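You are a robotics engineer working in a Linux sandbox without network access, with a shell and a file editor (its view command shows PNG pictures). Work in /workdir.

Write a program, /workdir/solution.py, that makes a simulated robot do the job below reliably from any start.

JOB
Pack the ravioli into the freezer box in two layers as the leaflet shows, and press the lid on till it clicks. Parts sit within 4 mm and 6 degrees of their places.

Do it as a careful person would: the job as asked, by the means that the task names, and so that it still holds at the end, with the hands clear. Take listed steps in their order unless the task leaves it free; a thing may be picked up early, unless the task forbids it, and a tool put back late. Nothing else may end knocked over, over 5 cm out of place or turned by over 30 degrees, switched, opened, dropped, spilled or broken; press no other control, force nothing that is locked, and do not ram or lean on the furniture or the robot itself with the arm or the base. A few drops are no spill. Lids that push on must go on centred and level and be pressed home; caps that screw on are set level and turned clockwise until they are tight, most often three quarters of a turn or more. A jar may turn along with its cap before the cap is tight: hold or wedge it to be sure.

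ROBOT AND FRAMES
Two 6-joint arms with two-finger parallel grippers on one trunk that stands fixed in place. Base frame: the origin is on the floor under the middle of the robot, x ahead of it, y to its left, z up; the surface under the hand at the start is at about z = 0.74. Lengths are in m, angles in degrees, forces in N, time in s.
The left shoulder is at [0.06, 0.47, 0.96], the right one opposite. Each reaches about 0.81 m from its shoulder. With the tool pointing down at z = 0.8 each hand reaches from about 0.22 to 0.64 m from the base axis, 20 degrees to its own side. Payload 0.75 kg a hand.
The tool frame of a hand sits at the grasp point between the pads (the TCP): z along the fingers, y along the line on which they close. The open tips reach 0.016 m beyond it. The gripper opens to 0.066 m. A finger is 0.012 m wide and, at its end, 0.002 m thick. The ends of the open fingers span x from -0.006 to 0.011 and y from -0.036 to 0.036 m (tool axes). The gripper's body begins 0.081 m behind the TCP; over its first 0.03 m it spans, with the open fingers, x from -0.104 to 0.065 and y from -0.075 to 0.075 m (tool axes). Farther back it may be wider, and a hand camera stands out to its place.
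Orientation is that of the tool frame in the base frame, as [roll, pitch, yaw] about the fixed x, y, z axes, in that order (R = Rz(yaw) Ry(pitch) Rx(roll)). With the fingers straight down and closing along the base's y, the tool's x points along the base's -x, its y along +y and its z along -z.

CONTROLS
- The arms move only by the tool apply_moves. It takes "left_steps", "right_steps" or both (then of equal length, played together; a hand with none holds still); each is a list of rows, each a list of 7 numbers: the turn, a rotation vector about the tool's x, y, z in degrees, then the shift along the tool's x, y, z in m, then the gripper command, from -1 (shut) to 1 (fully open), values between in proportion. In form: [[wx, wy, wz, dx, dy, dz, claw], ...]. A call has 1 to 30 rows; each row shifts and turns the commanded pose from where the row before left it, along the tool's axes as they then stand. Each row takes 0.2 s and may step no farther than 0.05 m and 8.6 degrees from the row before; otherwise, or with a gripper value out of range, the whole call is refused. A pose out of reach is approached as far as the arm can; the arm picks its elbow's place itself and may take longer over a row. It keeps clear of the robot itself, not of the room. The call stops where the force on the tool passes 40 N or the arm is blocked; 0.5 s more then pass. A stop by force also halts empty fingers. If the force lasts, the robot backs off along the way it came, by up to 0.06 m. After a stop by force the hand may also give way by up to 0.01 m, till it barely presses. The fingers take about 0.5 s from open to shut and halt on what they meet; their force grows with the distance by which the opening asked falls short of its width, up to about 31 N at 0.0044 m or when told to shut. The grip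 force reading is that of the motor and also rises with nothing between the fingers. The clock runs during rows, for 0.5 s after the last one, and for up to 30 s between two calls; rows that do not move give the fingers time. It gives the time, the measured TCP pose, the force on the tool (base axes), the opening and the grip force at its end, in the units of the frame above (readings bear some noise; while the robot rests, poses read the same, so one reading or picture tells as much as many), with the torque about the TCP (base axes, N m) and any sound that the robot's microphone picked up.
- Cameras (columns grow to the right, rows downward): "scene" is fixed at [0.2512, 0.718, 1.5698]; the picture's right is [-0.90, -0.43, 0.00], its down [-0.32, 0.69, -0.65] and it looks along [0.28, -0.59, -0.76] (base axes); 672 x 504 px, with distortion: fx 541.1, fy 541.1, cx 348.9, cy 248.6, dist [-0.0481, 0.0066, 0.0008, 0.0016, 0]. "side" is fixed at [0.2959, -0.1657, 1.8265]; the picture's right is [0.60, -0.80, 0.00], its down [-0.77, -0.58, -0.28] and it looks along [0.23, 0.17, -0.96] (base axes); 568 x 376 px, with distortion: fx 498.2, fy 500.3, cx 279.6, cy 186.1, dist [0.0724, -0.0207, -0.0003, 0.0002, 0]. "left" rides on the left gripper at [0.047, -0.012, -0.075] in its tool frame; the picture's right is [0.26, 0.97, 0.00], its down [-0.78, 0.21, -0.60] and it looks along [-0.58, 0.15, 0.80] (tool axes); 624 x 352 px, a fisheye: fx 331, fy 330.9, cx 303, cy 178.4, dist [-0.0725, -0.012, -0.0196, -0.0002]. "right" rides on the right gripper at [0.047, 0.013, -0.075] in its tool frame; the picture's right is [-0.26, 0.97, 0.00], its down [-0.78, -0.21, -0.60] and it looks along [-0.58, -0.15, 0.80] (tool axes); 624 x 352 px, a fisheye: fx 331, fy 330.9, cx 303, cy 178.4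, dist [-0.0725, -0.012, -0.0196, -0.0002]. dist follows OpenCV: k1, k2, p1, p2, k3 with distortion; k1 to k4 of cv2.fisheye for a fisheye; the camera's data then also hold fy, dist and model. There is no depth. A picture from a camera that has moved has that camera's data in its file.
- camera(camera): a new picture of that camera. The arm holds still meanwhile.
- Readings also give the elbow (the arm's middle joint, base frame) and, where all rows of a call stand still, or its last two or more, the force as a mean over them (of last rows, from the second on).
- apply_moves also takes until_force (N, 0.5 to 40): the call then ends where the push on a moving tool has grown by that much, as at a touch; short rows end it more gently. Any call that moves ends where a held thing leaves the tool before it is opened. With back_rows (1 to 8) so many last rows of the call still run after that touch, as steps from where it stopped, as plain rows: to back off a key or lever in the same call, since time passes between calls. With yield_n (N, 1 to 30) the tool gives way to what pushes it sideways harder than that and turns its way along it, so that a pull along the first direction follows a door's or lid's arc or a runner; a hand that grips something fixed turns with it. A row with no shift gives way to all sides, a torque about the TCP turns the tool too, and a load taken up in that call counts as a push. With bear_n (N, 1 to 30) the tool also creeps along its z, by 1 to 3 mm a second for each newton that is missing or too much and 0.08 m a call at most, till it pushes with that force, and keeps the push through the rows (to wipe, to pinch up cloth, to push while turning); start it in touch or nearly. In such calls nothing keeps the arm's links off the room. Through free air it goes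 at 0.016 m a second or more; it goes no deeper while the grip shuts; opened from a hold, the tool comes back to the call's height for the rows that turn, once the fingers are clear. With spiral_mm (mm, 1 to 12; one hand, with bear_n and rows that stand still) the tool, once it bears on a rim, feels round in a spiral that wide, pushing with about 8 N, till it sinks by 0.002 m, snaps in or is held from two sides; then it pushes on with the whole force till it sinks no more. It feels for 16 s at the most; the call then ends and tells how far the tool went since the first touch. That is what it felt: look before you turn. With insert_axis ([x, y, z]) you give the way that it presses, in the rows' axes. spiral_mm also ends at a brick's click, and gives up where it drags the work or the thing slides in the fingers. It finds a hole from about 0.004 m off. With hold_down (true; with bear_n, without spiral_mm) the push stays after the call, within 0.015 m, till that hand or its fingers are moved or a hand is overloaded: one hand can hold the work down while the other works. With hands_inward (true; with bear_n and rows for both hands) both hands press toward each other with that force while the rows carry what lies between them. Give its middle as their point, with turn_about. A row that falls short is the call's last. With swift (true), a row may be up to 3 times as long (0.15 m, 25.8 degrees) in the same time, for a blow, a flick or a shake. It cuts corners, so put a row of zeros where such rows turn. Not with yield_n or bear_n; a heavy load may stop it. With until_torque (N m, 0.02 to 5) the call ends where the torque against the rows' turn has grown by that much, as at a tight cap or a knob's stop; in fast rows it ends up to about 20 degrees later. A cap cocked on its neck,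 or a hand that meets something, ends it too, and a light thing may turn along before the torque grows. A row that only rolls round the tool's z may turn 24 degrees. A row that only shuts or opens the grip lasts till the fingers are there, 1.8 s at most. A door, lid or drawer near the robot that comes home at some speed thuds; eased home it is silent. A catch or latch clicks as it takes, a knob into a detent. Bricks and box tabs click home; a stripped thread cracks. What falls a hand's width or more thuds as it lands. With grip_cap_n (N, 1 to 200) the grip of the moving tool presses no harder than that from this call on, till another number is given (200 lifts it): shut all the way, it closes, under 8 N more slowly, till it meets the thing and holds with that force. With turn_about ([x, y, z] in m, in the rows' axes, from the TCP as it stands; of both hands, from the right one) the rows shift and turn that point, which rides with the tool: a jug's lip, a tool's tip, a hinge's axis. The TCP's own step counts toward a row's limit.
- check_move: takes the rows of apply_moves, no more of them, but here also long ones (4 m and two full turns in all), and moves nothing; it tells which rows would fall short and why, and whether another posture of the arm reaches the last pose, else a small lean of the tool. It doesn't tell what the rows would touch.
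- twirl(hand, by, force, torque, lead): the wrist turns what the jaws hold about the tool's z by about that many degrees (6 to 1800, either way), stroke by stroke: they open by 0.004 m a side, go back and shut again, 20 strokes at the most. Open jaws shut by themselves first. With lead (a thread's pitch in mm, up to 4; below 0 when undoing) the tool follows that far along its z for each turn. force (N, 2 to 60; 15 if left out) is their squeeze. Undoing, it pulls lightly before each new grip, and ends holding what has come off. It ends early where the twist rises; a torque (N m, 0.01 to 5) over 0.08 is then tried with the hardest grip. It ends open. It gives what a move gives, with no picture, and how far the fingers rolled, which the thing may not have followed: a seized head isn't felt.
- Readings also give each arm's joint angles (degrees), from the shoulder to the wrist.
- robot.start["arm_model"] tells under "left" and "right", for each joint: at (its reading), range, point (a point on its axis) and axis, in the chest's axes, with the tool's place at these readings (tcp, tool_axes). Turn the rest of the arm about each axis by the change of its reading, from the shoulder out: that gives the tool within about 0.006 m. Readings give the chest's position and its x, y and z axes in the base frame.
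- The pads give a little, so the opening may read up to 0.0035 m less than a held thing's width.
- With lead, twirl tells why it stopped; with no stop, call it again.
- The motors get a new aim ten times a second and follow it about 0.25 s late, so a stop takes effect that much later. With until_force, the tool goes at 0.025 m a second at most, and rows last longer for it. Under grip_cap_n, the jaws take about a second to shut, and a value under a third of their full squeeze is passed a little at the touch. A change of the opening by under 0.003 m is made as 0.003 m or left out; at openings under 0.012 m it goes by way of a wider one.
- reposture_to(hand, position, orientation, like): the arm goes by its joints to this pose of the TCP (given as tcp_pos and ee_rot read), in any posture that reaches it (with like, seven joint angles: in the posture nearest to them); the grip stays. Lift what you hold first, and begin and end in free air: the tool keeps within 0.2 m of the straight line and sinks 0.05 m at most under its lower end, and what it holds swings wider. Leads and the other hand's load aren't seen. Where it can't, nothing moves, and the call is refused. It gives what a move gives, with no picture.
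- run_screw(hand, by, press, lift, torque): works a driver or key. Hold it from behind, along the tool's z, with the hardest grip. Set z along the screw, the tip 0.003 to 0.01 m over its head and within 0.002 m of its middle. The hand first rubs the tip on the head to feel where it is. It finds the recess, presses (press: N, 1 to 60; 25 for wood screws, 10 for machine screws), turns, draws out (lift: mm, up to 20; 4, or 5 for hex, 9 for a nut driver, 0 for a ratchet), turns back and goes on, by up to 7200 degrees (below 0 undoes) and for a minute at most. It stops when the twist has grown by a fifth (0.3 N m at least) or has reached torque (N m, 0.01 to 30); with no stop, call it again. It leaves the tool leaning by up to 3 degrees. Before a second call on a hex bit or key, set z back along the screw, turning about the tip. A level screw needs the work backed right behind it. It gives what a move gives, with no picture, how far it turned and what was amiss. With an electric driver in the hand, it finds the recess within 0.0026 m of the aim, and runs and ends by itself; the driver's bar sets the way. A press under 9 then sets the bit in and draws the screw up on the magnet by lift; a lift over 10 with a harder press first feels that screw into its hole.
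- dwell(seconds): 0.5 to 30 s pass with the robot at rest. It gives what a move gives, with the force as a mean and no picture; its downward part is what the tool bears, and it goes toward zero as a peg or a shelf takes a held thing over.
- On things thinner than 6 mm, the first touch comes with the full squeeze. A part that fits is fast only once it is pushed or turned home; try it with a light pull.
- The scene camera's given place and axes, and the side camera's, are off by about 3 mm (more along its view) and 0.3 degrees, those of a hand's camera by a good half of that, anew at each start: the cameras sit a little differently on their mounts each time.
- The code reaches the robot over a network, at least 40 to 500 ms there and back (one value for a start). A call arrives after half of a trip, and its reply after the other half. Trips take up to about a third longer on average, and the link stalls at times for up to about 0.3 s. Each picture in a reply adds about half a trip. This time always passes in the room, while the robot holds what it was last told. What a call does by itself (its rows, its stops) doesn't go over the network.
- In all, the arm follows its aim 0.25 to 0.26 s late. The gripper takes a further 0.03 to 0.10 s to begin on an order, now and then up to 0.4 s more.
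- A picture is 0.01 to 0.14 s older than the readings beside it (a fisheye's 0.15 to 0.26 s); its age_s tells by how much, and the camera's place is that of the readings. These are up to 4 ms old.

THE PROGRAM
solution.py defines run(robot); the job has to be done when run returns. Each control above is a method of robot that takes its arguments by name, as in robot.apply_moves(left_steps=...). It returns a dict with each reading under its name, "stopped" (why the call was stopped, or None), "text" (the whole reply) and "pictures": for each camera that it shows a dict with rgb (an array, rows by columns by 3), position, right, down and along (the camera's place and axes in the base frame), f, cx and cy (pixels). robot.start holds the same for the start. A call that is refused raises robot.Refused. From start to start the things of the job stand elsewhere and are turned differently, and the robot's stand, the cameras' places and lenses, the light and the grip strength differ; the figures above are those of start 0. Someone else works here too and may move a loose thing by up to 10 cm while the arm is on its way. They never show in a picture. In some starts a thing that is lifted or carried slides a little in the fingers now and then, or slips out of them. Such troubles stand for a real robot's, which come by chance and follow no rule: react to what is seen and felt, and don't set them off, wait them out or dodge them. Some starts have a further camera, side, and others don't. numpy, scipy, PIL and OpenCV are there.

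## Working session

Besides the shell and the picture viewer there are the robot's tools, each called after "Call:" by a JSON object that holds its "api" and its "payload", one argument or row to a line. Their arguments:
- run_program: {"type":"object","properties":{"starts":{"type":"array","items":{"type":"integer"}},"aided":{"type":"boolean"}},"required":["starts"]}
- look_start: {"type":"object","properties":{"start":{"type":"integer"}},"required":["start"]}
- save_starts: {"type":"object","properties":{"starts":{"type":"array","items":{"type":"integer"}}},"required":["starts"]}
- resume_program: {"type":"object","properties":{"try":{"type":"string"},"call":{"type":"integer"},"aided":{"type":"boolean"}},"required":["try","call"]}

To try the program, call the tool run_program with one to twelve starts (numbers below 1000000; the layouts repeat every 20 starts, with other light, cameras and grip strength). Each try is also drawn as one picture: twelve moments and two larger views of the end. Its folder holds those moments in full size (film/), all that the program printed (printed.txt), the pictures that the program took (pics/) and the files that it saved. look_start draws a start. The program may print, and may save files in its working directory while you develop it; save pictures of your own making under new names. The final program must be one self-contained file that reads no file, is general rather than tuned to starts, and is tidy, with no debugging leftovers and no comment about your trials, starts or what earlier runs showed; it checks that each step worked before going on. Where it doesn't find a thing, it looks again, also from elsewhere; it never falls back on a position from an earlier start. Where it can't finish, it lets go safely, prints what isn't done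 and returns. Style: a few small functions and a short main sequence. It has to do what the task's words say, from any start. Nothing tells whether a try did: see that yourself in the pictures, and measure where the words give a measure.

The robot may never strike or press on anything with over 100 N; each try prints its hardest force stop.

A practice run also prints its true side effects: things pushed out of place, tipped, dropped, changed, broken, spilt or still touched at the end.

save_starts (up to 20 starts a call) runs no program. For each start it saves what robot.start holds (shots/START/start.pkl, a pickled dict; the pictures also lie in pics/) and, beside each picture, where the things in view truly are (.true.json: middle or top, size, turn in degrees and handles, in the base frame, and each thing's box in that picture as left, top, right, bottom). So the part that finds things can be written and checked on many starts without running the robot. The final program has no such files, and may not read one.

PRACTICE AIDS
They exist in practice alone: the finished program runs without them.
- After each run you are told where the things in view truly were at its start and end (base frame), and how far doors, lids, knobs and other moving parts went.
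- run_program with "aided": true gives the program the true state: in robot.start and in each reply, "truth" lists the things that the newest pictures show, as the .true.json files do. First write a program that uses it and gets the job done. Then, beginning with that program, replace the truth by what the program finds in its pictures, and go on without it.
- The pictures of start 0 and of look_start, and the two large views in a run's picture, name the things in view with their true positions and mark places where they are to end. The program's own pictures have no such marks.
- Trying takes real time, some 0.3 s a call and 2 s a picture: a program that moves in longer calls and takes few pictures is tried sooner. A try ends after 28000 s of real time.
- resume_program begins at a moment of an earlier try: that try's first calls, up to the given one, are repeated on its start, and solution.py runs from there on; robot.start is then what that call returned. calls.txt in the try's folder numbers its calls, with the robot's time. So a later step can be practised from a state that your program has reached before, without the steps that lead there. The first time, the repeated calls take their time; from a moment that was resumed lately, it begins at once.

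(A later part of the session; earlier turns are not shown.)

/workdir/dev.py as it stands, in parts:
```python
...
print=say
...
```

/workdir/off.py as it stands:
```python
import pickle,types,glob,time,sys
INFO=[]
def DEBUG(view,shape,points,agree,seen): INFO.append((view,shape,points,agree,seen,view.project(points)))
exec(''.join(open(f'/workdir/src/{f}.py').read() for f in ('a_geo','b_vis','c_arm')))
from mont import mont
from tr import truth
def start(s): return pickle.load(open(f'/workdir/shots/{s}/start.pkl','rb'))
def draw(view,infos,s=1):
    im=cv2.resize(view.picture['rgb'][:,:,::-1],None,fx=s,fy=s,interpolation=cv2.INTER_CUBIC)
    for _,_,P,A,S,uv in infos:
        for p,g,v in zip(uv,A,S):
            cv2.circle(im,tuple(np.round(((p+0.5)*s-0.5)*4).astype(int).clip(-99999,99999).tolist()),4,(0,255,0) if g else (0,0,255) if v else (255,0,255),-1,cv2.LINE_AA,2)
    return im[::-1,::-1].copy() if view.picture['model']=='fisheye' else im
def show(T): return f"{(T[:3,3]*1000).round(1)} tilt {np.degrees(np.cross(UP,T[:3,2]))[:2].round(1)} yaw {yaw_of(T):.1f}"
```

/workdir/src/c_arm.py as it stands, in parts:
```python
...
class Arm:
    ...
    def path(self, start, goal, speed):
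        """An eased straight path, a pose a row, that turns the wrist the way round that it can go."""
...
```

View /workdir/v/a.png

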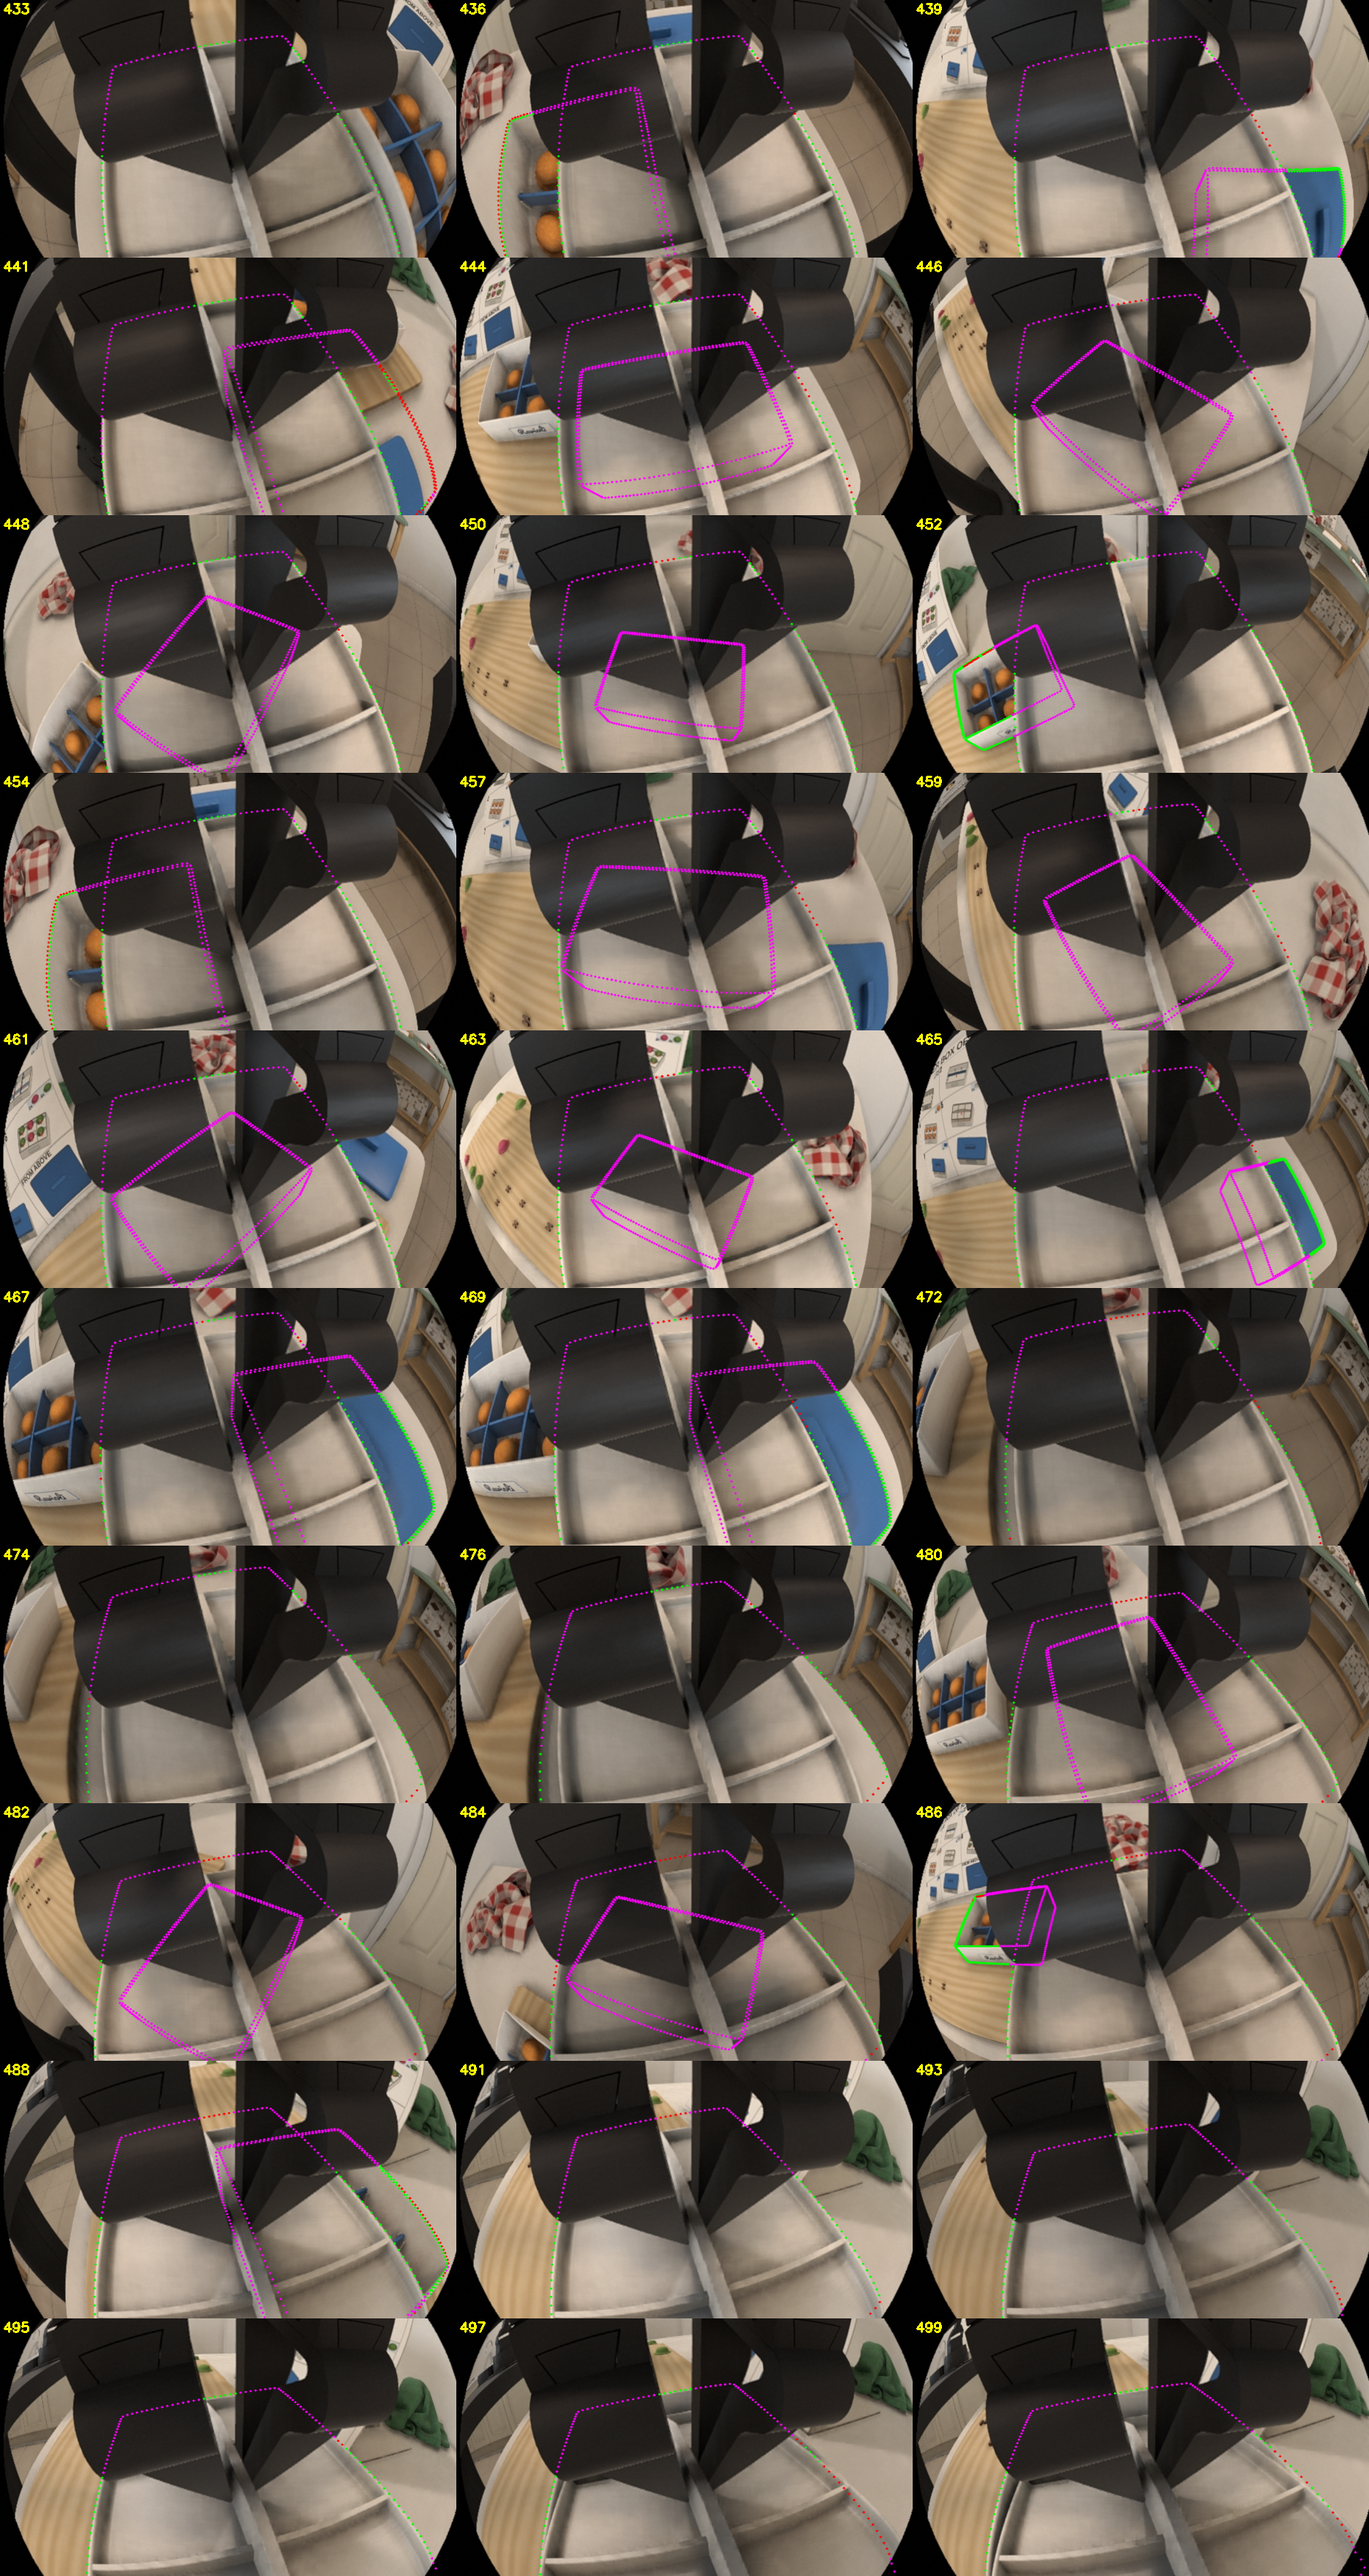

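```bash
cd /workdir && ls -la --time-style=full-iso runs/013_start0/dev.txt runs/014_start0/dev.txt runs/014_start10/dev.txt solution.py | cut -c30-; awk '/== lay_raviolo/{n++} n==6' runs/014_start5/dev.txt | sed -n '1,/== fit_shelf/p' | cut -c1-185 | tail -42; echo ......; awk '/== lay_raviolo/{n++} n==12' runs/014_start5/dev.txt | cut -c1-200 | head -50
```

```text
26 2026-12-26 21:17:58.379320147 +0000 runs/013_start0/dev.txt
89 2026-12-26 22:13:08.583376813 +0000 runs/014_start0/dev.txt
90 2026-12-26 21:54:15.244843225 +0000 runs/014_start10/dev.txt
88 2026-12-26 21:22:40.291330450 +0000 solution.py
   INBOX orange raviolo [  0.6 -31.   13. ] tilt 0
      mv#367 r to [ 299.3 -342.5  897.8] hd 28.1 lean -0.0 roll 0.0 off [2.2 0.9 2.2] r[ 0.6 -0.5 -0.5] F[3.4, 1.0, -1.3] st 0.00
   spot#368 shelf  [ 354.1 -305.4  752. ] t[0. 0.] y92.6 [0.96, 0.96, 0.96, 0.54, 0.64, 0.96, 0.65, 0.77, 0.45, 0.36] inn[-5.4  5.2  0. ] TRUE [ 347 -310  765] y-88 t0 E[-0.2 -0.1 -0.2 
      mv#369 r to [ 354.1 -305.4  818. ] hd -267.4 lean -0.0 roll 0.0 off [-1.7 -3.3 -2.6] r[-0.8  0.5  0.4] F[1.2, 0.4, 2.0] st 0.00
   spot#370 shelf  [ 353.7 -305.4  752.1] t[-0.  0.] y92.5 [0.8, 0.8, 0.8, 0.8, 0.66, 0.26, 0.45, 0.57, 0.75, 0.35] inn[-0.3  0.   0.1] TRUE [ 347 -310  765] y-88 t0 E[-0.2 -0.1 -0.2  2
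   grip#371 right 0.0660 {} -> w 0.0658 F 0.0 at [ 352.  -308.8  814.9] hd -267.0 lean -0.9 roll 0.7
      mv#372 r to [ 353.7 -305.4  781.1] hd -267.5 lean -0.0 roll 0.0 off [-0.8  0.5  0.2] r[ 0.2  0.1 -0.3] F[0.4, 1.1, 1.9] st 0.00
   spot#373 shelf  [ 353.7 -305.4  752.1] t[0. 0.] y92.5 [0.76, 0.76, 0.76, 0.6, 0.45, 0.37, 0.61, 0.3, 0.18, 0.73] inn[-0.1  0.1  0.1] TRUE [ 347 -310  765] y-88 t0 E[-0.2 -0.1 -0.2  2
      mv#374 r to [ 353.7 -305.4  763.1] hd -267.5 lean -0.0 roll 0.0 off [1.6 0.1 0.1] r[ 0.1 -0.2  0.2] F[1.1, 1.5, 0.7] st 0.00
      mv#375 r to [ 353.7 -305.4  763.1] hd -267.5 lean -0.0 roll 0.0 off [-1.2 -0.3 -0.4] r[-0.1  0.6 -0.2] F[0.2, 1.0, 0.9] st 0.00
   grip#376 right 0.0000 {'grip_cap_n': 31} -> w 0.0033 F 27.9 at [ 352.2 -305.8  762.8] hd -267.6 lean -0.0 roll 0.6
      mv#377 r to [ 352.2 -305.8  792.8] hd -267.6 lean -0.0 roll 0.6 off [2.2 1.8 2. ] r[ 0.4 -0.7 -0. ] F[0.5, -0.6, -3.4] st 0.00
   hand#378 shelf sc 0.60 d[-0.2 -0.2 -0. ] r[ 0.1 -0.1 -0. ]
   hand#378 shelf sc 0.59 d[-0.6 -0.3  0.1] r[ 0.2 -0.1 -0.1]
      mv#379 r to [ 422.8 -343.6  846.5] hd 88.1 lean -0.1 roll 0.1 off [-1.3  0.2 -3.9] r[-0.2  0.6  0.6] F[0.5, 0.8, 0.7] st 0.00
   hand#380 shelf sc 0.60 d[-0.   0.   0.1] r[-0.  -0.1  0. ]
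   hand#380 shelf sc 0.60 d[-0.1  0.   0.1] r[-0.  -0.1  0. ]
   spot#380 box  [ 502.9 -345.5  752. ] t[0. 0.] y88.1 [0.32, 0.35] inn[0.2 0.2 0.2] TRUE [ 496 -352  779] y87 t0 E[-0.2 -0.1 -0.2  2.4 -2.1  0.3]
      mv#381 r to [ 503.5 -344.8  851.9] hd 87.8 lean 4.8 roll -6.9 off [0.7 0.5 1.2] r[ 0.5  0.2 -0.2] F[-4.3, -1.9, 0.2] st 0.00
      mv#382 r to [ 503.5 -344.8  836.9] hd 87.8 lean 4.8 roll -6.9 off [ 1.8 -1.3 -1.3] r[-0.2 -0.  -0.2] F[1.3, -1.0, -0.1] st 0.00
      mv#383 r to [ 503.5 -344.8  836.9] hd 87.8 lean 4.8 roll -6.9 off [-0.6  0.3  0.2] r[-0.1  0.1  0.1] F[6.4, 1.3, -2.5] st 0.00
   hand#384 shelf sc 0.36 d[0.  0.1 0.3] r[-0.  -0.3  0.1]
   hand#384 shelf sc 0.36 d[1.  0.2 0.3] r[-0.1 -0.7  0.1]
      mv#385 r to [ 503.6 -344.7  823.2] hd 87.9 lean 4.5 roll -7.0 off [-0.2 -0.7 -1. ] r[-0.2  0.2  0.2] F[-0.4, -0.2, 0.7] st 0.00
   hand#386 shelf sc 0.23 d[ 0.1  0.2 -0. ] r[-0.  -0.2  0. ]
   hand#386 shelf sc 0.23 d[ 1.7  0.4 -0.5] r[-0.3 -0.4  0.1]
      mv#387 r to [ 495.5 -352.3  823.2] hd 87.9 lean 4.3 roll -7.0 off [2.2 3.  2.2] r[ 0.6 -0.2  0. ] F[4.7, 2.2, -2.5] st 0.00
   hand#388 shelf sc 0.32 d[ 0.1 -0.   0.1] r[ 0.  -0.1  0.1]
   hand#388 shelf sc 0.32 d[ 0.6 -0.   0.2] r[ 0.  -0.2  0.1]
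      mv#389 r to [ 498.9 -349.6  808. ] hd 88.3 lean -0.7 roll -0.0 off [-0.  -2.1 -0.9] r[-0.1  0.1 -0.1] F[-4.4, -1.2, -1.2] st 0.00
   hand#390 shelf sc 0.60 d[ 0.  -0.2 -0. ] r[ 0.   0.3 -0. ]
   hand#390 shelf sc 0.60 d[ 2.   1.1 -2.3] r[-0.7  0.6  0. ]
      mv#391 r to [ 502.8 -345.8  788.9] hd 88.2 lean -0.4 roll 0.0 off [ 2.4 -1.6  0.4] r[ 0.   0.1 -0.3] F[-4.9, -1.5, 0.6] st 0.00
   hand#392 shelf sc 0.51 d[-0.1  0.1  0.6] r[-0.1 -0.  -0. ]
   hand#392 shelf sc 0.50 d[-1.2  0.1  0.9] r[-0.1  0.3 -0. ]
misfit [-1.5 -1.5 -0.5] t[0.1 0. ] y-0.2
   grip#393 right 0.0153 {} -> w 0.0152 F 0.1 at [ 506.  -345.1  789.8] hd 87.9 lean -0.3 roll -0.0
      mv#394 r to [ 506.  -345.1  849.8] hd 87.9 lean -0.3 roll -0.0 off [-1.9  0.6 -0.6] r[0.2 0.5 0.3] F[-0.3, -0.8, -2.5] st 0.00
   grip#395 right 0.0660 {} -> w 0.066 F 0.0 at [ 504.3 -344.4  850.1] hd 88.2 lean -0.1 roll 0.5
      mv#397 r to [ 434.2 -364.8  905. ] hd 15.7 lean -0.0 roll 0.0 off [-0.   0.4  0.6] r[ 0.  -0.2 -0. ] F[4.7, 1.9, -1.3] st 0.00
   spot#398 box  [ 503.4 -347.8  751.9] t[0. 0.] y88.0 [0.82, 0.82, 0.82, 0.83, 0.6, 0.56, 0.36, 0.44, 0.17, 0.53] inn[ 0.3 -2.4 -0.3] TRUE [ 498 -352  791] y-93 t0 E[-0.2 -0.1 -0.2  2.
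== fit_shelf call 398 clock 662.6
......
== lay_raviolo call 674 clock 1122.9
      mv#675 r to [ 434.4 -366.6  905. ] hd 15.4 lean -0.0 roll 0.0 off [ 0.4 -0.2  0.9] r[ 0.1 -0.3  0.3] F[4.8, 1.6, -1.0] st 0.00
   spot#676 box  [ 503.5 -347.7  751.9] t[-0.  0.] y88.2 [0.89, 0.89, 0.89, 0.64, 0.44, 0.35, 0.39, 0.6, 0.31, 0.54] inn[ 0.1 -0.1 -0.2] TRUE [ 496 -354  779] y87 t0 E[-0.2  0.  -0.3  2.3 -2.1  0.2]
   INBOX long divider [ 0.  0. 15.] tilt 0
   INBOX short divider [31.   0.6 15. ] tilt 0
   INBOX short divider [-30.1   0.4  15. ] tilt 0
   INBOX box shelf [ 0.  0. 39.] tilt 0
   INBOX orange raviolo [ 61.7 -31.8  13. ] tilt 0
   INBOX orange raviolo [-61.7  31.8  13. ] tilt 0
   INBOX orange raviolo [63.4 32.4 13. ] tilt 0
   INBOX orange raviolo [ 0.3 32.1 13. ] tilt 0
   INBOX orange raviolo [-62.3 -33.3  13. ] tilt 0
   INBOX orange raviolo [  0.7 -32.   13. ] tilt 0
   INBOX green raviolo [61.4 31.3 38. ] tilt 0
   INBOX pink raviolo [ 0.3 32.1 38. ] tilt 0
   INBOX green raviolo [-61.4 -32.3  38. ] tilt 0
   INBOX green raviolo [ 61.7 -30.8  38. ] tilt 0
   INBOX pink raviolo [ -0.4 -30.1  38. ] tilt 0
      mv#677 r to [ 337.9 -572.2  885.8] hd -20.2 lean -0.0 roll 0.0 off [-0.8  5.   0.4] r[ 0.8 -0.  -0.4] F[3.5, -0.5, -0.7] st 0.00
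   spot#678 lid  [ 402.4 -596.2  742.4] t[-0.1  0.1] y-0.4 [0.91, 0.91, 0.91, 0.45, 0.45, 0.48, 0.91, 0.44, 0.47, 0.91] inn[ 0.6 -0.6  2.4]  E[-0.2  0.  -0.3  2.3 -2.1  0.2]
      mv#679 r to [ 402.4 -596.2  811.4] hd -0.4 lean -0.0 roll 0.0 off [-1.8 -0.8 -4. ] r[-0.1  0.4 -0.1] F[1.3, -0.9, 1.2] st 0.00
   spot#680 lid  [ 402.3 -596.1  742.6] t[-0.1  0.2] y-0.4 [0.78, 0.78, 0.78, 0.77, 0.36, 0.41, 0.26, 0.4, 0.35, 0.25] inn[-0.   0.1  0.3]  E[-0.2  0.  -0.3  2.3 -2.1  0.2]
   grip#681 right 0.0660 {} -> w 0.0658 F 0.0 at [ 400.4 -596.8  807. ] hd -0.5 lean -0.4 roll -0.0
      mv#682 r to [ 402.3 -596.1  774.6] hd -0.4 lean -0.0 roll 0.0 off [0.8 0.3 0.7] r[0.1 0.2 0.1] F[0.4, 0.1, 1.5] st 0.00
   spot#683 lid  [ 402.4 -596.2  742.6] t[-0.1  0.1] y-0.3 [0.76, 0.76, 0.75, 0.38, 0.36, 0.24, 0.35, 0.75, 0.25, 0.38] inn[ 0. -0.  0.]  E[-0.2  0.  -0.3  2.3 -2.1  0.2]
      mv#684 r to [ 402.4 -596.2  756.6] hd -0.3 lean -0.0 roll 0.0 off [ 0.6 -0.2  0.1] r[ 0.  -0.   0.1] F[1.4, -0.5, 1.8] st 0.00
   grip#685 right 0.0000 {'grip_cap_n': 31} -> w 0.0132 F 27.7 at [ 402.7 -596.3  756. ] hd -0.2 lean 0.1 roll -0.1
      mv#686 r to [ 402.7 -596.3  786. ] hd -0.2 lean 0.1 roll -0.1 off [ 1.5 -1.2  3. ] r[-0.2 -0.4  0.2] F[0.8, -0.3, -3.2] st 0.00
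   hand#687 lid sc 0.60 d[-0.1 -0.1 -0.2] r[ 0.1 -0.2  0. ]
   hand#687 lid sc 0.60 d[ 0.2 -0.2 -0.2] r[ 0.1 -0.4  0. ]
      mv#688 r to [ 423.4 -345.   849.1] hd 88.2 lean 0.0 roll 0.1 off [-0.5 -4.6 -3.1] r[-0.8  0.3 -0.4] F[-0.2, -0.1, 0.0] st 0.00
   hand#689 lid sc 0.60 d[-0.1 -0.1 -0.2] r[ 0.  -0.1  0. ]
   hand#689 lid sc 0.60 d[ 0.2 -0.1 -0.3] r[ 0.1 -0.1  0. ]
   spot#689 box  [ 481.1 -346.2  751.8] t[0. 0.] y88.0 [0.32, 0.51] inn[-23.    1.4  -0.5] TRUE [ 496 -354  779] y87 t0 E[-0.2  0.1 -0.3  2.3 -2.1  0.2]
      mv#690 r to [ 401.  -343.2  848.9] hd 88.0 lean 0.0 roll 0.1 off [2.  0.9 2.2] r[ 0.5 -0.4 -0.3] F[3.7, 1.6, -1.9] st 0.00
   hand#691 lid sc 0.60 d[ 0.1 -0.  -0.1] r[ 0. -0.  0.]
   hand#691 lid sc 0.60 d[ 0.4 -0.  -0.2] r[ 0.  -0.1  0. ]
   spot#691 box  [ 480.7 -346.3  751.7] t[0. 0.] y88.1 [0.53, 0.54] inn[-0.6 -0.1 -0.3] TRUE [ 496 -354  779] y87 t0 E[-0.2  0.1 -0.3  2.3 -2.1  0.2]
      mv#692 r to [ 480.5 -346.1  841.6] hd 88.1 lean -0.0 roll 0.1 off [ 0.2  2.8 -0.8] r[-0.   0.5  0.4] F[-4.5, -0.4, -0.5] st 0.00
      mv#693 r to [ 480.5 -346.1  822.6] hd 88.1 lean -0.0 roll 0.1 off [ 0.3  0.7 -1.1] r[-0.2 -0.1  0.1] F[0.3, 0.6, 1.8] st 0.00
   hand#694 lid sc 0.60 d[0.  0.  0.1] r[-0. -0.  0.]
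   hand#694 lid sc 0.60 d[0.1 0.  0.1] r[-0. -0.  0.]
      mv#695 r to [ 480.5 -346.1  809.6] hd 88.2 lean -0.0 roll 0.1 off [2.  0.1 6.3] r[ 0.3 -0.7 -0.1] F[-2.9, -0.1, 13.2] st 0.00
   hand#696 lid sc 0.16 d[ 0.1 -0.7 -1.4] r[ 0.3  0.6 -0.1]
   hand#696 lid sc 0.62 d[-0.2 -1.7 -1. ] r[ 1.3  0.6 -0.2]
misfit [ 0.4 -3.4  5.3] t[-2.1  0.5] y0.1
8 clock: 1161.8
left_tcp_pos: [0.3764, 0.3214, 0.9788]
left_ee_rot: [178.2, -1.2, 152.4]
left_force: [0.0, 0.0, 0.4]
```

```bash
cd /workdir && awk '/== lay_raviolo/{n++} n==12' runs/014_start5/dev.txt | sed -n '51,130p' | grep -v -E "^left_|chest|joint|elbow" | cut -c1-330 | head -48; head -12 runs/014_start5/calls.txt | cut -c1-150; python3 - <<'EOF'
import glob,os
for r in ('014_start0','014_start5','014_start10'):
    f=sorted(glob.glob(f'/workdir/runs/{r}/p0*.png')); print(r,len(f), len(glob.glob(f'/workdir/runs/{r}/pics/*.png')), os.path.getmtime(f[-1])-os.path.getmtime(f[0]))
EOF
python3 ov.py 014_start5 689-704; df -h /workdir | tail -1; du -sh runs
```

```text
right_tcp_pos: [0.4754, -0.35, 0.8294]
right_ee_rot: [178.8, -2.4, -90.3]
right_force: [-0.3, 0.4, 7.5]
right_mean force: [-0.63, 0.07, 8.73]
right_moment: [-0.07, -0.33, 0.04]
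right_width: 0.0136
right_gripper_force: 27.4
misfit [ 0.5 -3.9  5.4] t[-2.   0.2] y0.1
15 clock: 1166.5
right_tcp_pos: [0.4763, -0.3499, 0.8295]
right_ee_rot: [179.1, -2.3, -90.4]
right_force: [-1.4, 0.2, 15.3]
right_mean force: [-2.16, -0.23, 14.86]
right_moment: [-0.16, -0.11, -0.02]
right_width: 0.0134
right_gripper_force: 28.1
misfit [ 0.7 -5.   5.5] t[-2.3  0.1] y0.0
22 clock: 1171.2
right_tcp_pos: [0.478, -0.3493, 0.8291]
right_ee_rot: [179.7, -2.1, -90.5]
right_force: [-3.4, -1.5, 23.4]
right_mean force: [-4.21, -0.92, 21.71]
right_moment: [-0.17, -0.06, -0.06]
right_width: 0.0134
right_gripper_force: 27.8
misfit [ 1.4 -6.9  5.2] t[-2.9 -0.1] y-0.1
30 clock: 1175.8
right_tcp_pos: [0.48, -0.3491, 0.8289]
right_ee_rot: [-179.6, -1.9, -90.5]
right_force: [-6.5, -1.6, 33.3]
right_mean force: [-6.51, -1.55, 30.42]
right_moment: [-0.19, -0.02, -0.07]
1 2.6 s apply_moves
2 5.5 s apply_moves
3 6.0 s camera
4 10.6 s apply_moves
5 11.0 s camera
6 12.4 s apply_moves
7 13.4 s apply_moves
8 13.9 s camera
9 15.4 s apply_moves
10 16.3 s apply_moves
11 17.2 s apply_moves
12 18.2 s apply_moves
014_start0 242 246 2970.592108488083
014_start5 218 222 2544.324093103409
014_start10 138 142 1836.0480670928955
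/dev/vda        252G  2.5G   79G   3% /
939M	runs
```

View /workdir/v/a.png

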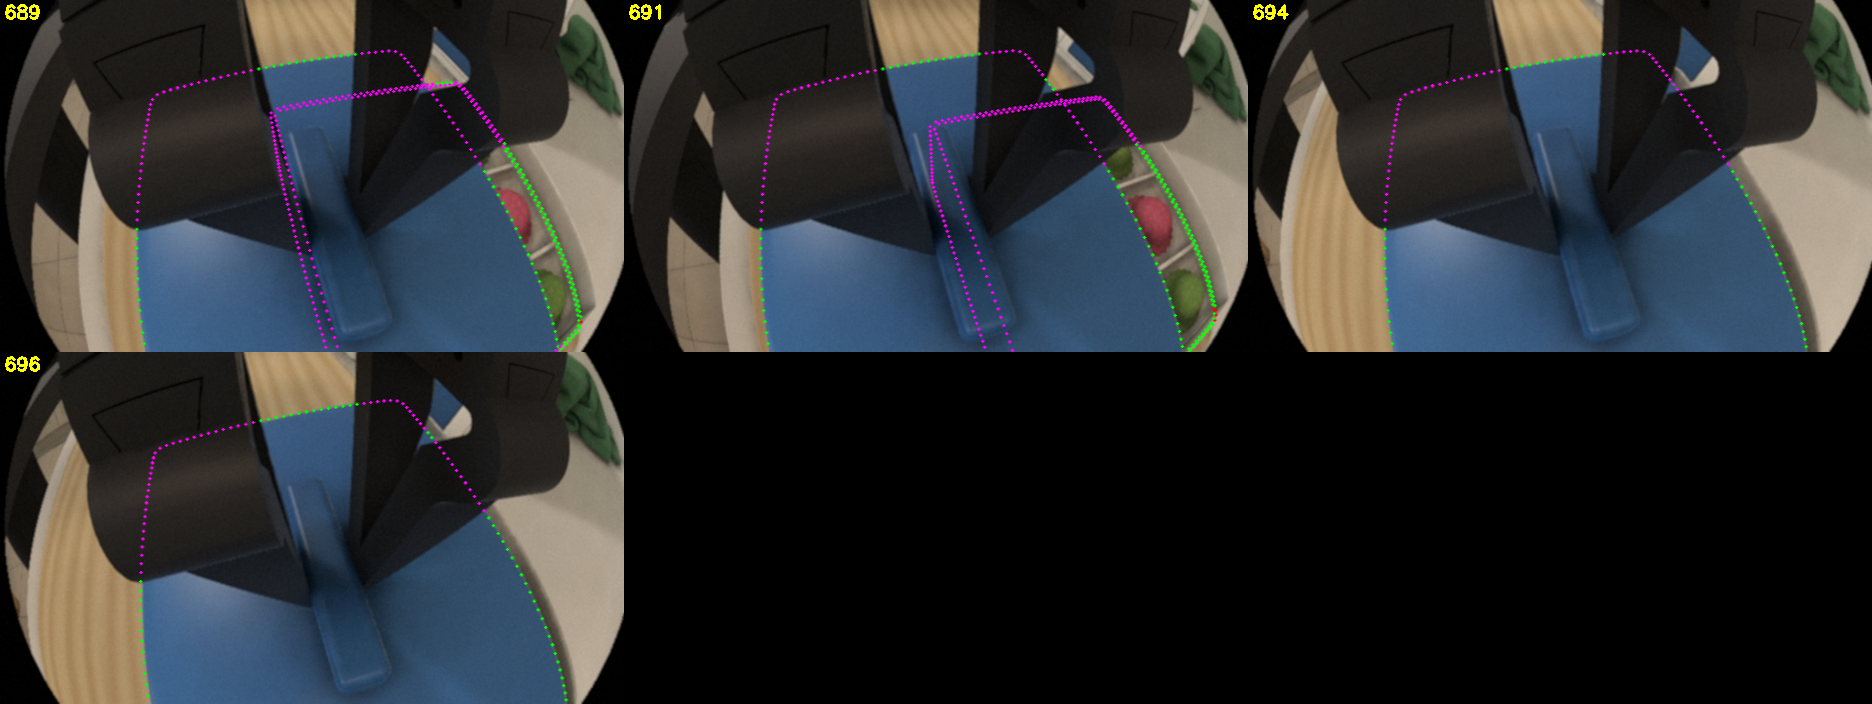

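```bash
cd /workdir && for r in 0 5 10; do echo "-- $r"; grep -E "^(at|laid) " runs/014_start$r/dev.txt | paste - - | sed 's/t\[[^]]*\] y/y/2' | cut -c1-110; done; grep -B12 -A3 "green raviolo is not where" runs/014_start5/dev.txt | cut -c1-180; grep -B22 -A14 "short divider is out of reach" runs/014_start10/dev.txt | grep -v grip# | cut -c1-170; grep -E "grip#70[0-3]|mv#70[0-4]" runs/014_start5/dev.txt | cut -c1-170
```

```text
-- 0
at [-0.5  0.7  1.5] t[-0.1  0.4] y-134.9	laid [-0.2  3.   0.2] y-134.9
at [-0.8  1.6 -0.1] t[ 0.7 -0.3] y-134.6	laid [ 0.2  1.2 -0.5] y-134.5
at [ 0.  -1.   4.1] t[-0.5 -0.1] y135.0	laid [ 0.1 -0.9 -0.6] y135.3
at [ 0.7 -1.3  4.1] t[-0.3  0.1] y-105.2	laid [ 0.2 -0.6 -0.6] y-105.1
at [-0.2  0.5 -0. ] t[0.1 0.1] y90.1	laid [ 1.6 -1.8 -0.6] y89.7
at [0.4 0.9 2.3] t[0.5 0.3] y-36.5	laid [ 0.4  2.3 -0.7] y-36.8
at [1.  1.6 2.9] t[ 0.2 -0.3] y45.1	laid [ 1.   1.9 -0.7] y45.1
at [ 0.9 -1.3 -0.5] t[ 0.1 -0.6] y-135.2	laid [-0.6  4.5  0.2] y-135.3
at [-0.8  0.2  1.7] t[ 0.2 -0.1] y-134.5	laid [ 1.4 -1.3  0.2] y-134.9
at [ 0.4 -0.   1.2] t[0.2 0.1] y135.1	laid [2.1 0.1 0.2] y135.2
at [0.1 0.7 2.1] t[-0.3  0.2] y-99.9	laid [1.5 1.  0.4] y-100.2
at [ 0.4 -0.8  1.3] t[0.1 0.1] y90.2	laid [ 0.6 -1.3  0.3] y90.6
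at [0.9 0.  1.5] t[-0.1 -0.2] y-36.0	laid [1.5 1.1 0.3] y-35.6
at [-0.5  2.2  1.1] t[0.3 0.2] y45.1	laid [-1.   2.8  0.2] y45.1
at [0.3 0.5 1.6] t[-0.4  0.3] y45.2	laid [0.6 0.4 0.3] y45.2
-- 5
at [-0.5 -1.4  2. ] t[-0.1 -0.3] y44.8	laid [-0.6 -0.9 -0.1] y45.5
at [ 0.7 -1.1  3.8] t[-0.2 -0.1] y-44.9	laid [ 0.8  0.4 -0.1] y-44.5
at [ 0.6 -0.   3.3] t[-0.1 -0.1] y75.1	laid [ 0.5  0.4 -0.1] y75.0
at [0.1 0.3 1.1] t[-0.3 -0. ] y-89.8	laid [-0.   0.9 -0.2] y-90.2
at [-0.5 -0.   3.4] t[ 0.3 -0.1] y143.4	laid [-1.1  0.2 -0.4] y143.9
at [0.4 0.5 3.4] t[0.3 0.1] y-135.0	laid [ 0.3  0.7 -0.3] y-134.7
at [-0.1  0.5  1.7] t[ 0.1 -0.2] y44.9	laid [-1.   2.7  0.3] y45.2
at [ 0.5 -0.2  1.4] t[ 0.3 -0.2] y45.3	laid [0.4 0.4 0.2] y45.3
at [ 0.8 -0.2  1.7] t[-0.2 -0.3] y-45.0	laid [-0.2 -0.3  0.2] y-45.3
at [ 0.4 -0.4  1.4] t[-0.4 -0.2] y74.9	laid [-0.7  1.9  0.3] y74.7
at [-0.1  0.3  1.8] t[0.1 0.2] y-90.1	laid [0.9 1.2 0.2] y-90.3
at [0.9 0.6 1.3] t[ 0.3 -0.1] y143.9	laid [-0.6  0.9  0.2] y143.8
at [ 0.3 -0.   1.7] t[-0.2 -0.1] y-135.0	laid [0.2 0.3 0.2] y-135.2
-- 10
at [0.4 0.5 1.5] t[ 0.1 -0.1] y-134.9	laid [-0.9  0.1 -0. ] y-134.8
at [-0.9  0.7  1.6] t[ 0.4 -0.1] y134.9	laid [-0.9  1.4  0.1] y134.6
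at [ 0.  -0.4  2.1] t[0.1 0.2] y-99.8	laid [ 0.  -1.6 -0.1] y-99.9
at [ 1.  -0.3  2. ] t[-1.6  0.6] y65.3	laid [ 0.8 -0.4 -0.1] y65.5
at [-0.8 -0.3  0.9] t[-0.   0.5] y-35.8	laid [-3.1 -1.6 -0.3] y-37.2
at [ 1.2 -1.6  3.5] t[-0.3 -0.8] y-37.4	laid [ 1.4 -1.5 -0.3] y-36.9
at [ 0.3 -0.2  2.4] t[-0.  -0.1] y35.9	laid [ 1.4 -2.1 -0.2] y35.5
at [-0.1  0.3  1.8] t[0.1 0.2] y-90.1
   grip#582 right 0.0369 {} -> w 0.0372 F 0.8 at [ 471.3 -346.1  787.9] hd -2.1 lean -16.9 roll -0.1
      mv#583 r to [ 471.3 -346.1  852.9] hd -2.1 lean -16.9 roll -0.1 off [0.9 0.3 0.6] r[0.  0.3 0.3] F[-0.2, -0.4, -3.1] st 0.00
   grip#584 right 0.0660 {} -> w 0.066 F 0.1 at [ 473.2 -345.9  855.7] hd -1.9 lean -16.7 roll -0.1
   spot#585 box  [ 503.2 -347.7  751.9] t[-0.1  0. ] y88.0 [0.82, 0.83, 0.83, 0.64, 0.68, 0.58, 0.25, 0.41, 0.31, 0.63] inn[-0.2  0.1 -0.2] TRUE [ 496 -354  779] y87 t0 E[-0.2  0. 
   spot#585 pink raviolo  [ 470.8 -345.6  780.1] t[-0. -0.] y-2.3 [1.0, 1.0, 1.0] inn[-0.9  1.1  0.2] TRUE [ 464 -351  790] y-28 t0
laid [0.9 1.2 0.2] t[-0.  -0.1] y-90.3
== lay_raviolo call 585 clock 974.5
      mv#586 l to [374.2 304.4 959. ] hd -27.8 lean -0.0 roll 0.0 off [ 1.7  0.8 -1.3] r[ 0.2 -0.1  0.4] F[-2.8, 2.8, -1.5] st 0.00
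   spot#587 green raviolo  [280.6  94.3 749.9] t[ 5.3 -3.5] y-0.2 [0.0, 0.0, 0.92, 0.73] inn[-179.1 -165.1   -2.1] TRUE [285 104 761] y-23 t0
      mv#588 l to [271.8 109.2 819.9] hd -59.6 lean 30.0 roll 0.0 off [ 0.3  0.9 -1.9] r[ 0.4 -0.3 -0.2] F[1.0, -1.5, 2.8] st 0.00
   spot#589 green raviolo NOT SEEN [280.6  94.3 749.9] t[ 5.3 -3.5] y-0.2 [0.0, 0.0] inn[0. 0. 0.] TRUE [303  29 761] y-17 t0
TROUBLE the green raviolo is not where it was
   grip#590 left 0.0710 {} -> w 0.066 F 0.0 at [272.1 110.5 817.2] hd -59.7 lean 29.8 roll 0.5
      mv#591 l to [272.1 110.5 877.2] hd -59.7 lean 29.8 roll 0.5 off [ 0.8 -1.7  4.3] r[-0.4  0.1 -0. ] F[0.3, -0.3, -3.4] st 0.00
   grip#592 left 0.0660 {} -> w 0.066 F 0.1 at [273.2 108.7 881.9] hd -59.8 lean 30.1 roll 0.3
      mv#85 r to [ 571.6 -274.1  833.3] hd -0.9 lean 4.8 roll 0.2 off [-0.5  0.7 -1.4] r[0.2 0.2 0.2] F[1.0, -0.1, -3.0] st 0.00
   spot#87 box  [ 587.7 -244.2  751.5] t[ 0.1 -0. ] y89.0 [0.69, 0.69, 0.69, 0.26, 0.54, 0.26, 0.28, 0.7, 0.19, 0.11] inn[-0.1 -0.1 -0.1] TRUE [ 583 -247  779] y-91 t0 E[
   spot#87 short divider  [ 587.4 -275.2  756. ] t[-0.  0.] y-1.2 [0.85, 0.85, 0.84, 0.71, 0.8, 0.56, 0.58, 0.59, 0.46, 0.56] inn[ 0.6 -0.7 -0.1] TRUE [ 583 -277  767] y1
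misfit [ 0.3 -0.   0.5] t[-0.1  0. ] y-0.2
== fit_divider call 87 clock 166.3
      mv#88 r to [389.3  86.4 897.8] hd 42.8 lean -0.0 roll 0.0 off [-35.6 -61.3 -24.9] r[-1.1 -0.2  0.2] F[-4.4, -7.3, -2.1] st 2.68
   spot#89 short divider  [440.5 143.  752. ] t[-0. -0.] y89.5 [0.98, 0.98, 0.98, 0.76, 0.72, 0.56, 0.54, 0.44, 0.34, 0.42] inn[ 0.8 10.8 -0. ] TRUE [436 141 763] y-91 t0
      mv#90 r to [440.  93. 820.] hd 89.5 lean 40.0 roll 0.0 off [1.7 0.4 0.2] r[ 0.1  0.1 -0.2] F[0.5, 0.7, 1.8] st 0.54
   spot#91 short divider  [440.4 143.  752. ] t[-0. -0.] y89.5 [0.71, 0.69, 0.67, 0.58, 0.67, 0.47, 0.62, 0.49, 0.58] inn[-0.2 -0.  -0.1] TRUE [436 141 763] y-91 t0
      mv#93 r to [439.9  93.  783. ] hd 89.5 lean 40.0 roll 0.0 off [-0.   0.2  2.3] r[ 0.1 -0.3  0.1] F[0.8, 0.9, 0.9] st 0.53
   spot#94 short divider  [440.3 143.2 752. ] t[-0. -0.] y89.5 [0.59, 0.55, 0.56, 0.37, 0.54, 0.29, 0.48, 0.4] inn[-0.5  0.1 -0.1] TRUE [436 141 763] y-91 t0
      mv#95 r to [439.8  93.2 765. ] hd 89.5 lean 40.0 roll 0.0 off [0.4 1.6 2.1] r[ 0.1 -0.   0.2] F[-3.1, -4.4, 2.1] st 0.54
      mv#96 r to [439.8  93.2 765. ] hd 89.5 lean 40.0 roll 0.0 off [-0.6  0.3 -0.1] r[-0.1  0.4  0.1] F[5.5, 5.6, -3.3] st 0.54
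      mv#98 r to [438.9  49.2 760.3] hd 89.3 lean 39.8 roll 0.3 off [-0.4  1.   0.6] r[-0.2  0.1 -0. ] F[6.2, 5.2, 0.2] st 0.00
      mv#100 r to [439.   51.2 822. ] hd 89.4 lean 40.0 roll 0.1 off [-0.1  0.4  1.1] r[0.  0.2 0.3] F[1.2, 0.3, -3.0] st 0.00
   spot#102 short divider  [439.6 101.2 752. ] t[-0. -0.] y89.4 [0.64, 0.64, 0.62, 0.61, 0.64, 0.58, 0.51, 0.49, 0.46] inn[ 0.6 -1.  -0.1] TRUE [436 100 763] y-91 t0
TROUBLE the short divider is out of reach
      mv#104 r to [438.9  52.2 885.3] hd 89.7 lean 40.1 roll 0.2 off [-0.3 -1.9 -3.5] r[-0.2  0.  -0.1] F[0.4, 1.1, -2.3] st 0.03
      mv#106 r to [ 522.  -272.3  905. ] hd 23.2 lean -0.0 roll 0.0 off [-1.1  0.9  0.1] r[ 0.8  0.1 -0.1] F[-5.9, -2.5, -0.5] st 0.00
   spot#107 box  [ 588.1 -244.4  751.8] t[0. 0.] y88.9 [0.84, 0.84, 0.84, 0.51, 0.57, 0.44, 0.55, 0.58, 0.59, 0.43] inn[ 0.3 -0.2 -0.5] TRUE [ 583 -247  779] y-91 t0 E[-0
      mv#108 r to [388.6  56.2 897.8] hd 41.4 lean -0.0 roll 0.0 off [-21.4 -36.  -13. ] r[-0.5 -0.5  0. ] F[-3.3, -6.6, -1.8] st 2.12
   spot#109 short divider  [439.7 102.6 752. ] t[-0. -0.] y89.4 [0.98, 0.98, 0.98, 0.69, 0.69, 0.59, 0.48, 0.42, 0.38, 0.07] inn[ 0.1  1.4 -0. ] TRUE [436 100 763] y-91 t
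      mv#110 r to [439.2  52.6 820. ] hd 89.4 lean 30.0 roll 0.0 off [-1.7 -2.8 -1.4] r[-0.4  0.5 -0.1] F[0.1, 0.1, 1.2] st 0.41
   spot#111 short divider  [439.7 102.6 752. ] t[-0. -0.] y89.3 [0.81, 0.78, 0.79, 0.72, 0.69, 0.72, 0.61, 0.46] inn[ 0. -0. -0.] TRUE [436 100 763] y-91 t0
      mv#113 r to [439.1  52.6 783. ] hd 89.3 lean 30.0 roll 0.0 off [0.6 0.4 1.4] r[-0.   0.  -0.1] F[-3.9, -4.4, 0.2] st 0.36
   spot#114 short divider  [439.9 102.7 752. ] t[-0. -0.] y89.4 [0.79, 0.78, 0.79, 0.63, 0.52, 0.56, 0.44, 0.42] inn[0.3 0.1 0. ] TRUE [436 100 763] y-91 t0
      mv#115 r to [439.4  52.7 765. ] hd 89.4 lean 30.0 roll 0.0 off [-1.2  0.4 -0.8] r[ 0.  -0.1  0.3] F[0.3, 0.1, 1.3] st 0.37
   grip#702 right 0.0257 {} -> w 0.0255 F 0.1 at [ 488.  -344.1  814.8] hd 88.0 lean 1.1 roll -2.2
      mv#703 r to [ 488.  -344.1  874.8] hd 88.0 lean 1.1 roll -2.2 off [1.1 0.7 6. ] r[ 0.1 -0.5 -0.2] F[0.1, 0.4, -2.8] st 0.00
```

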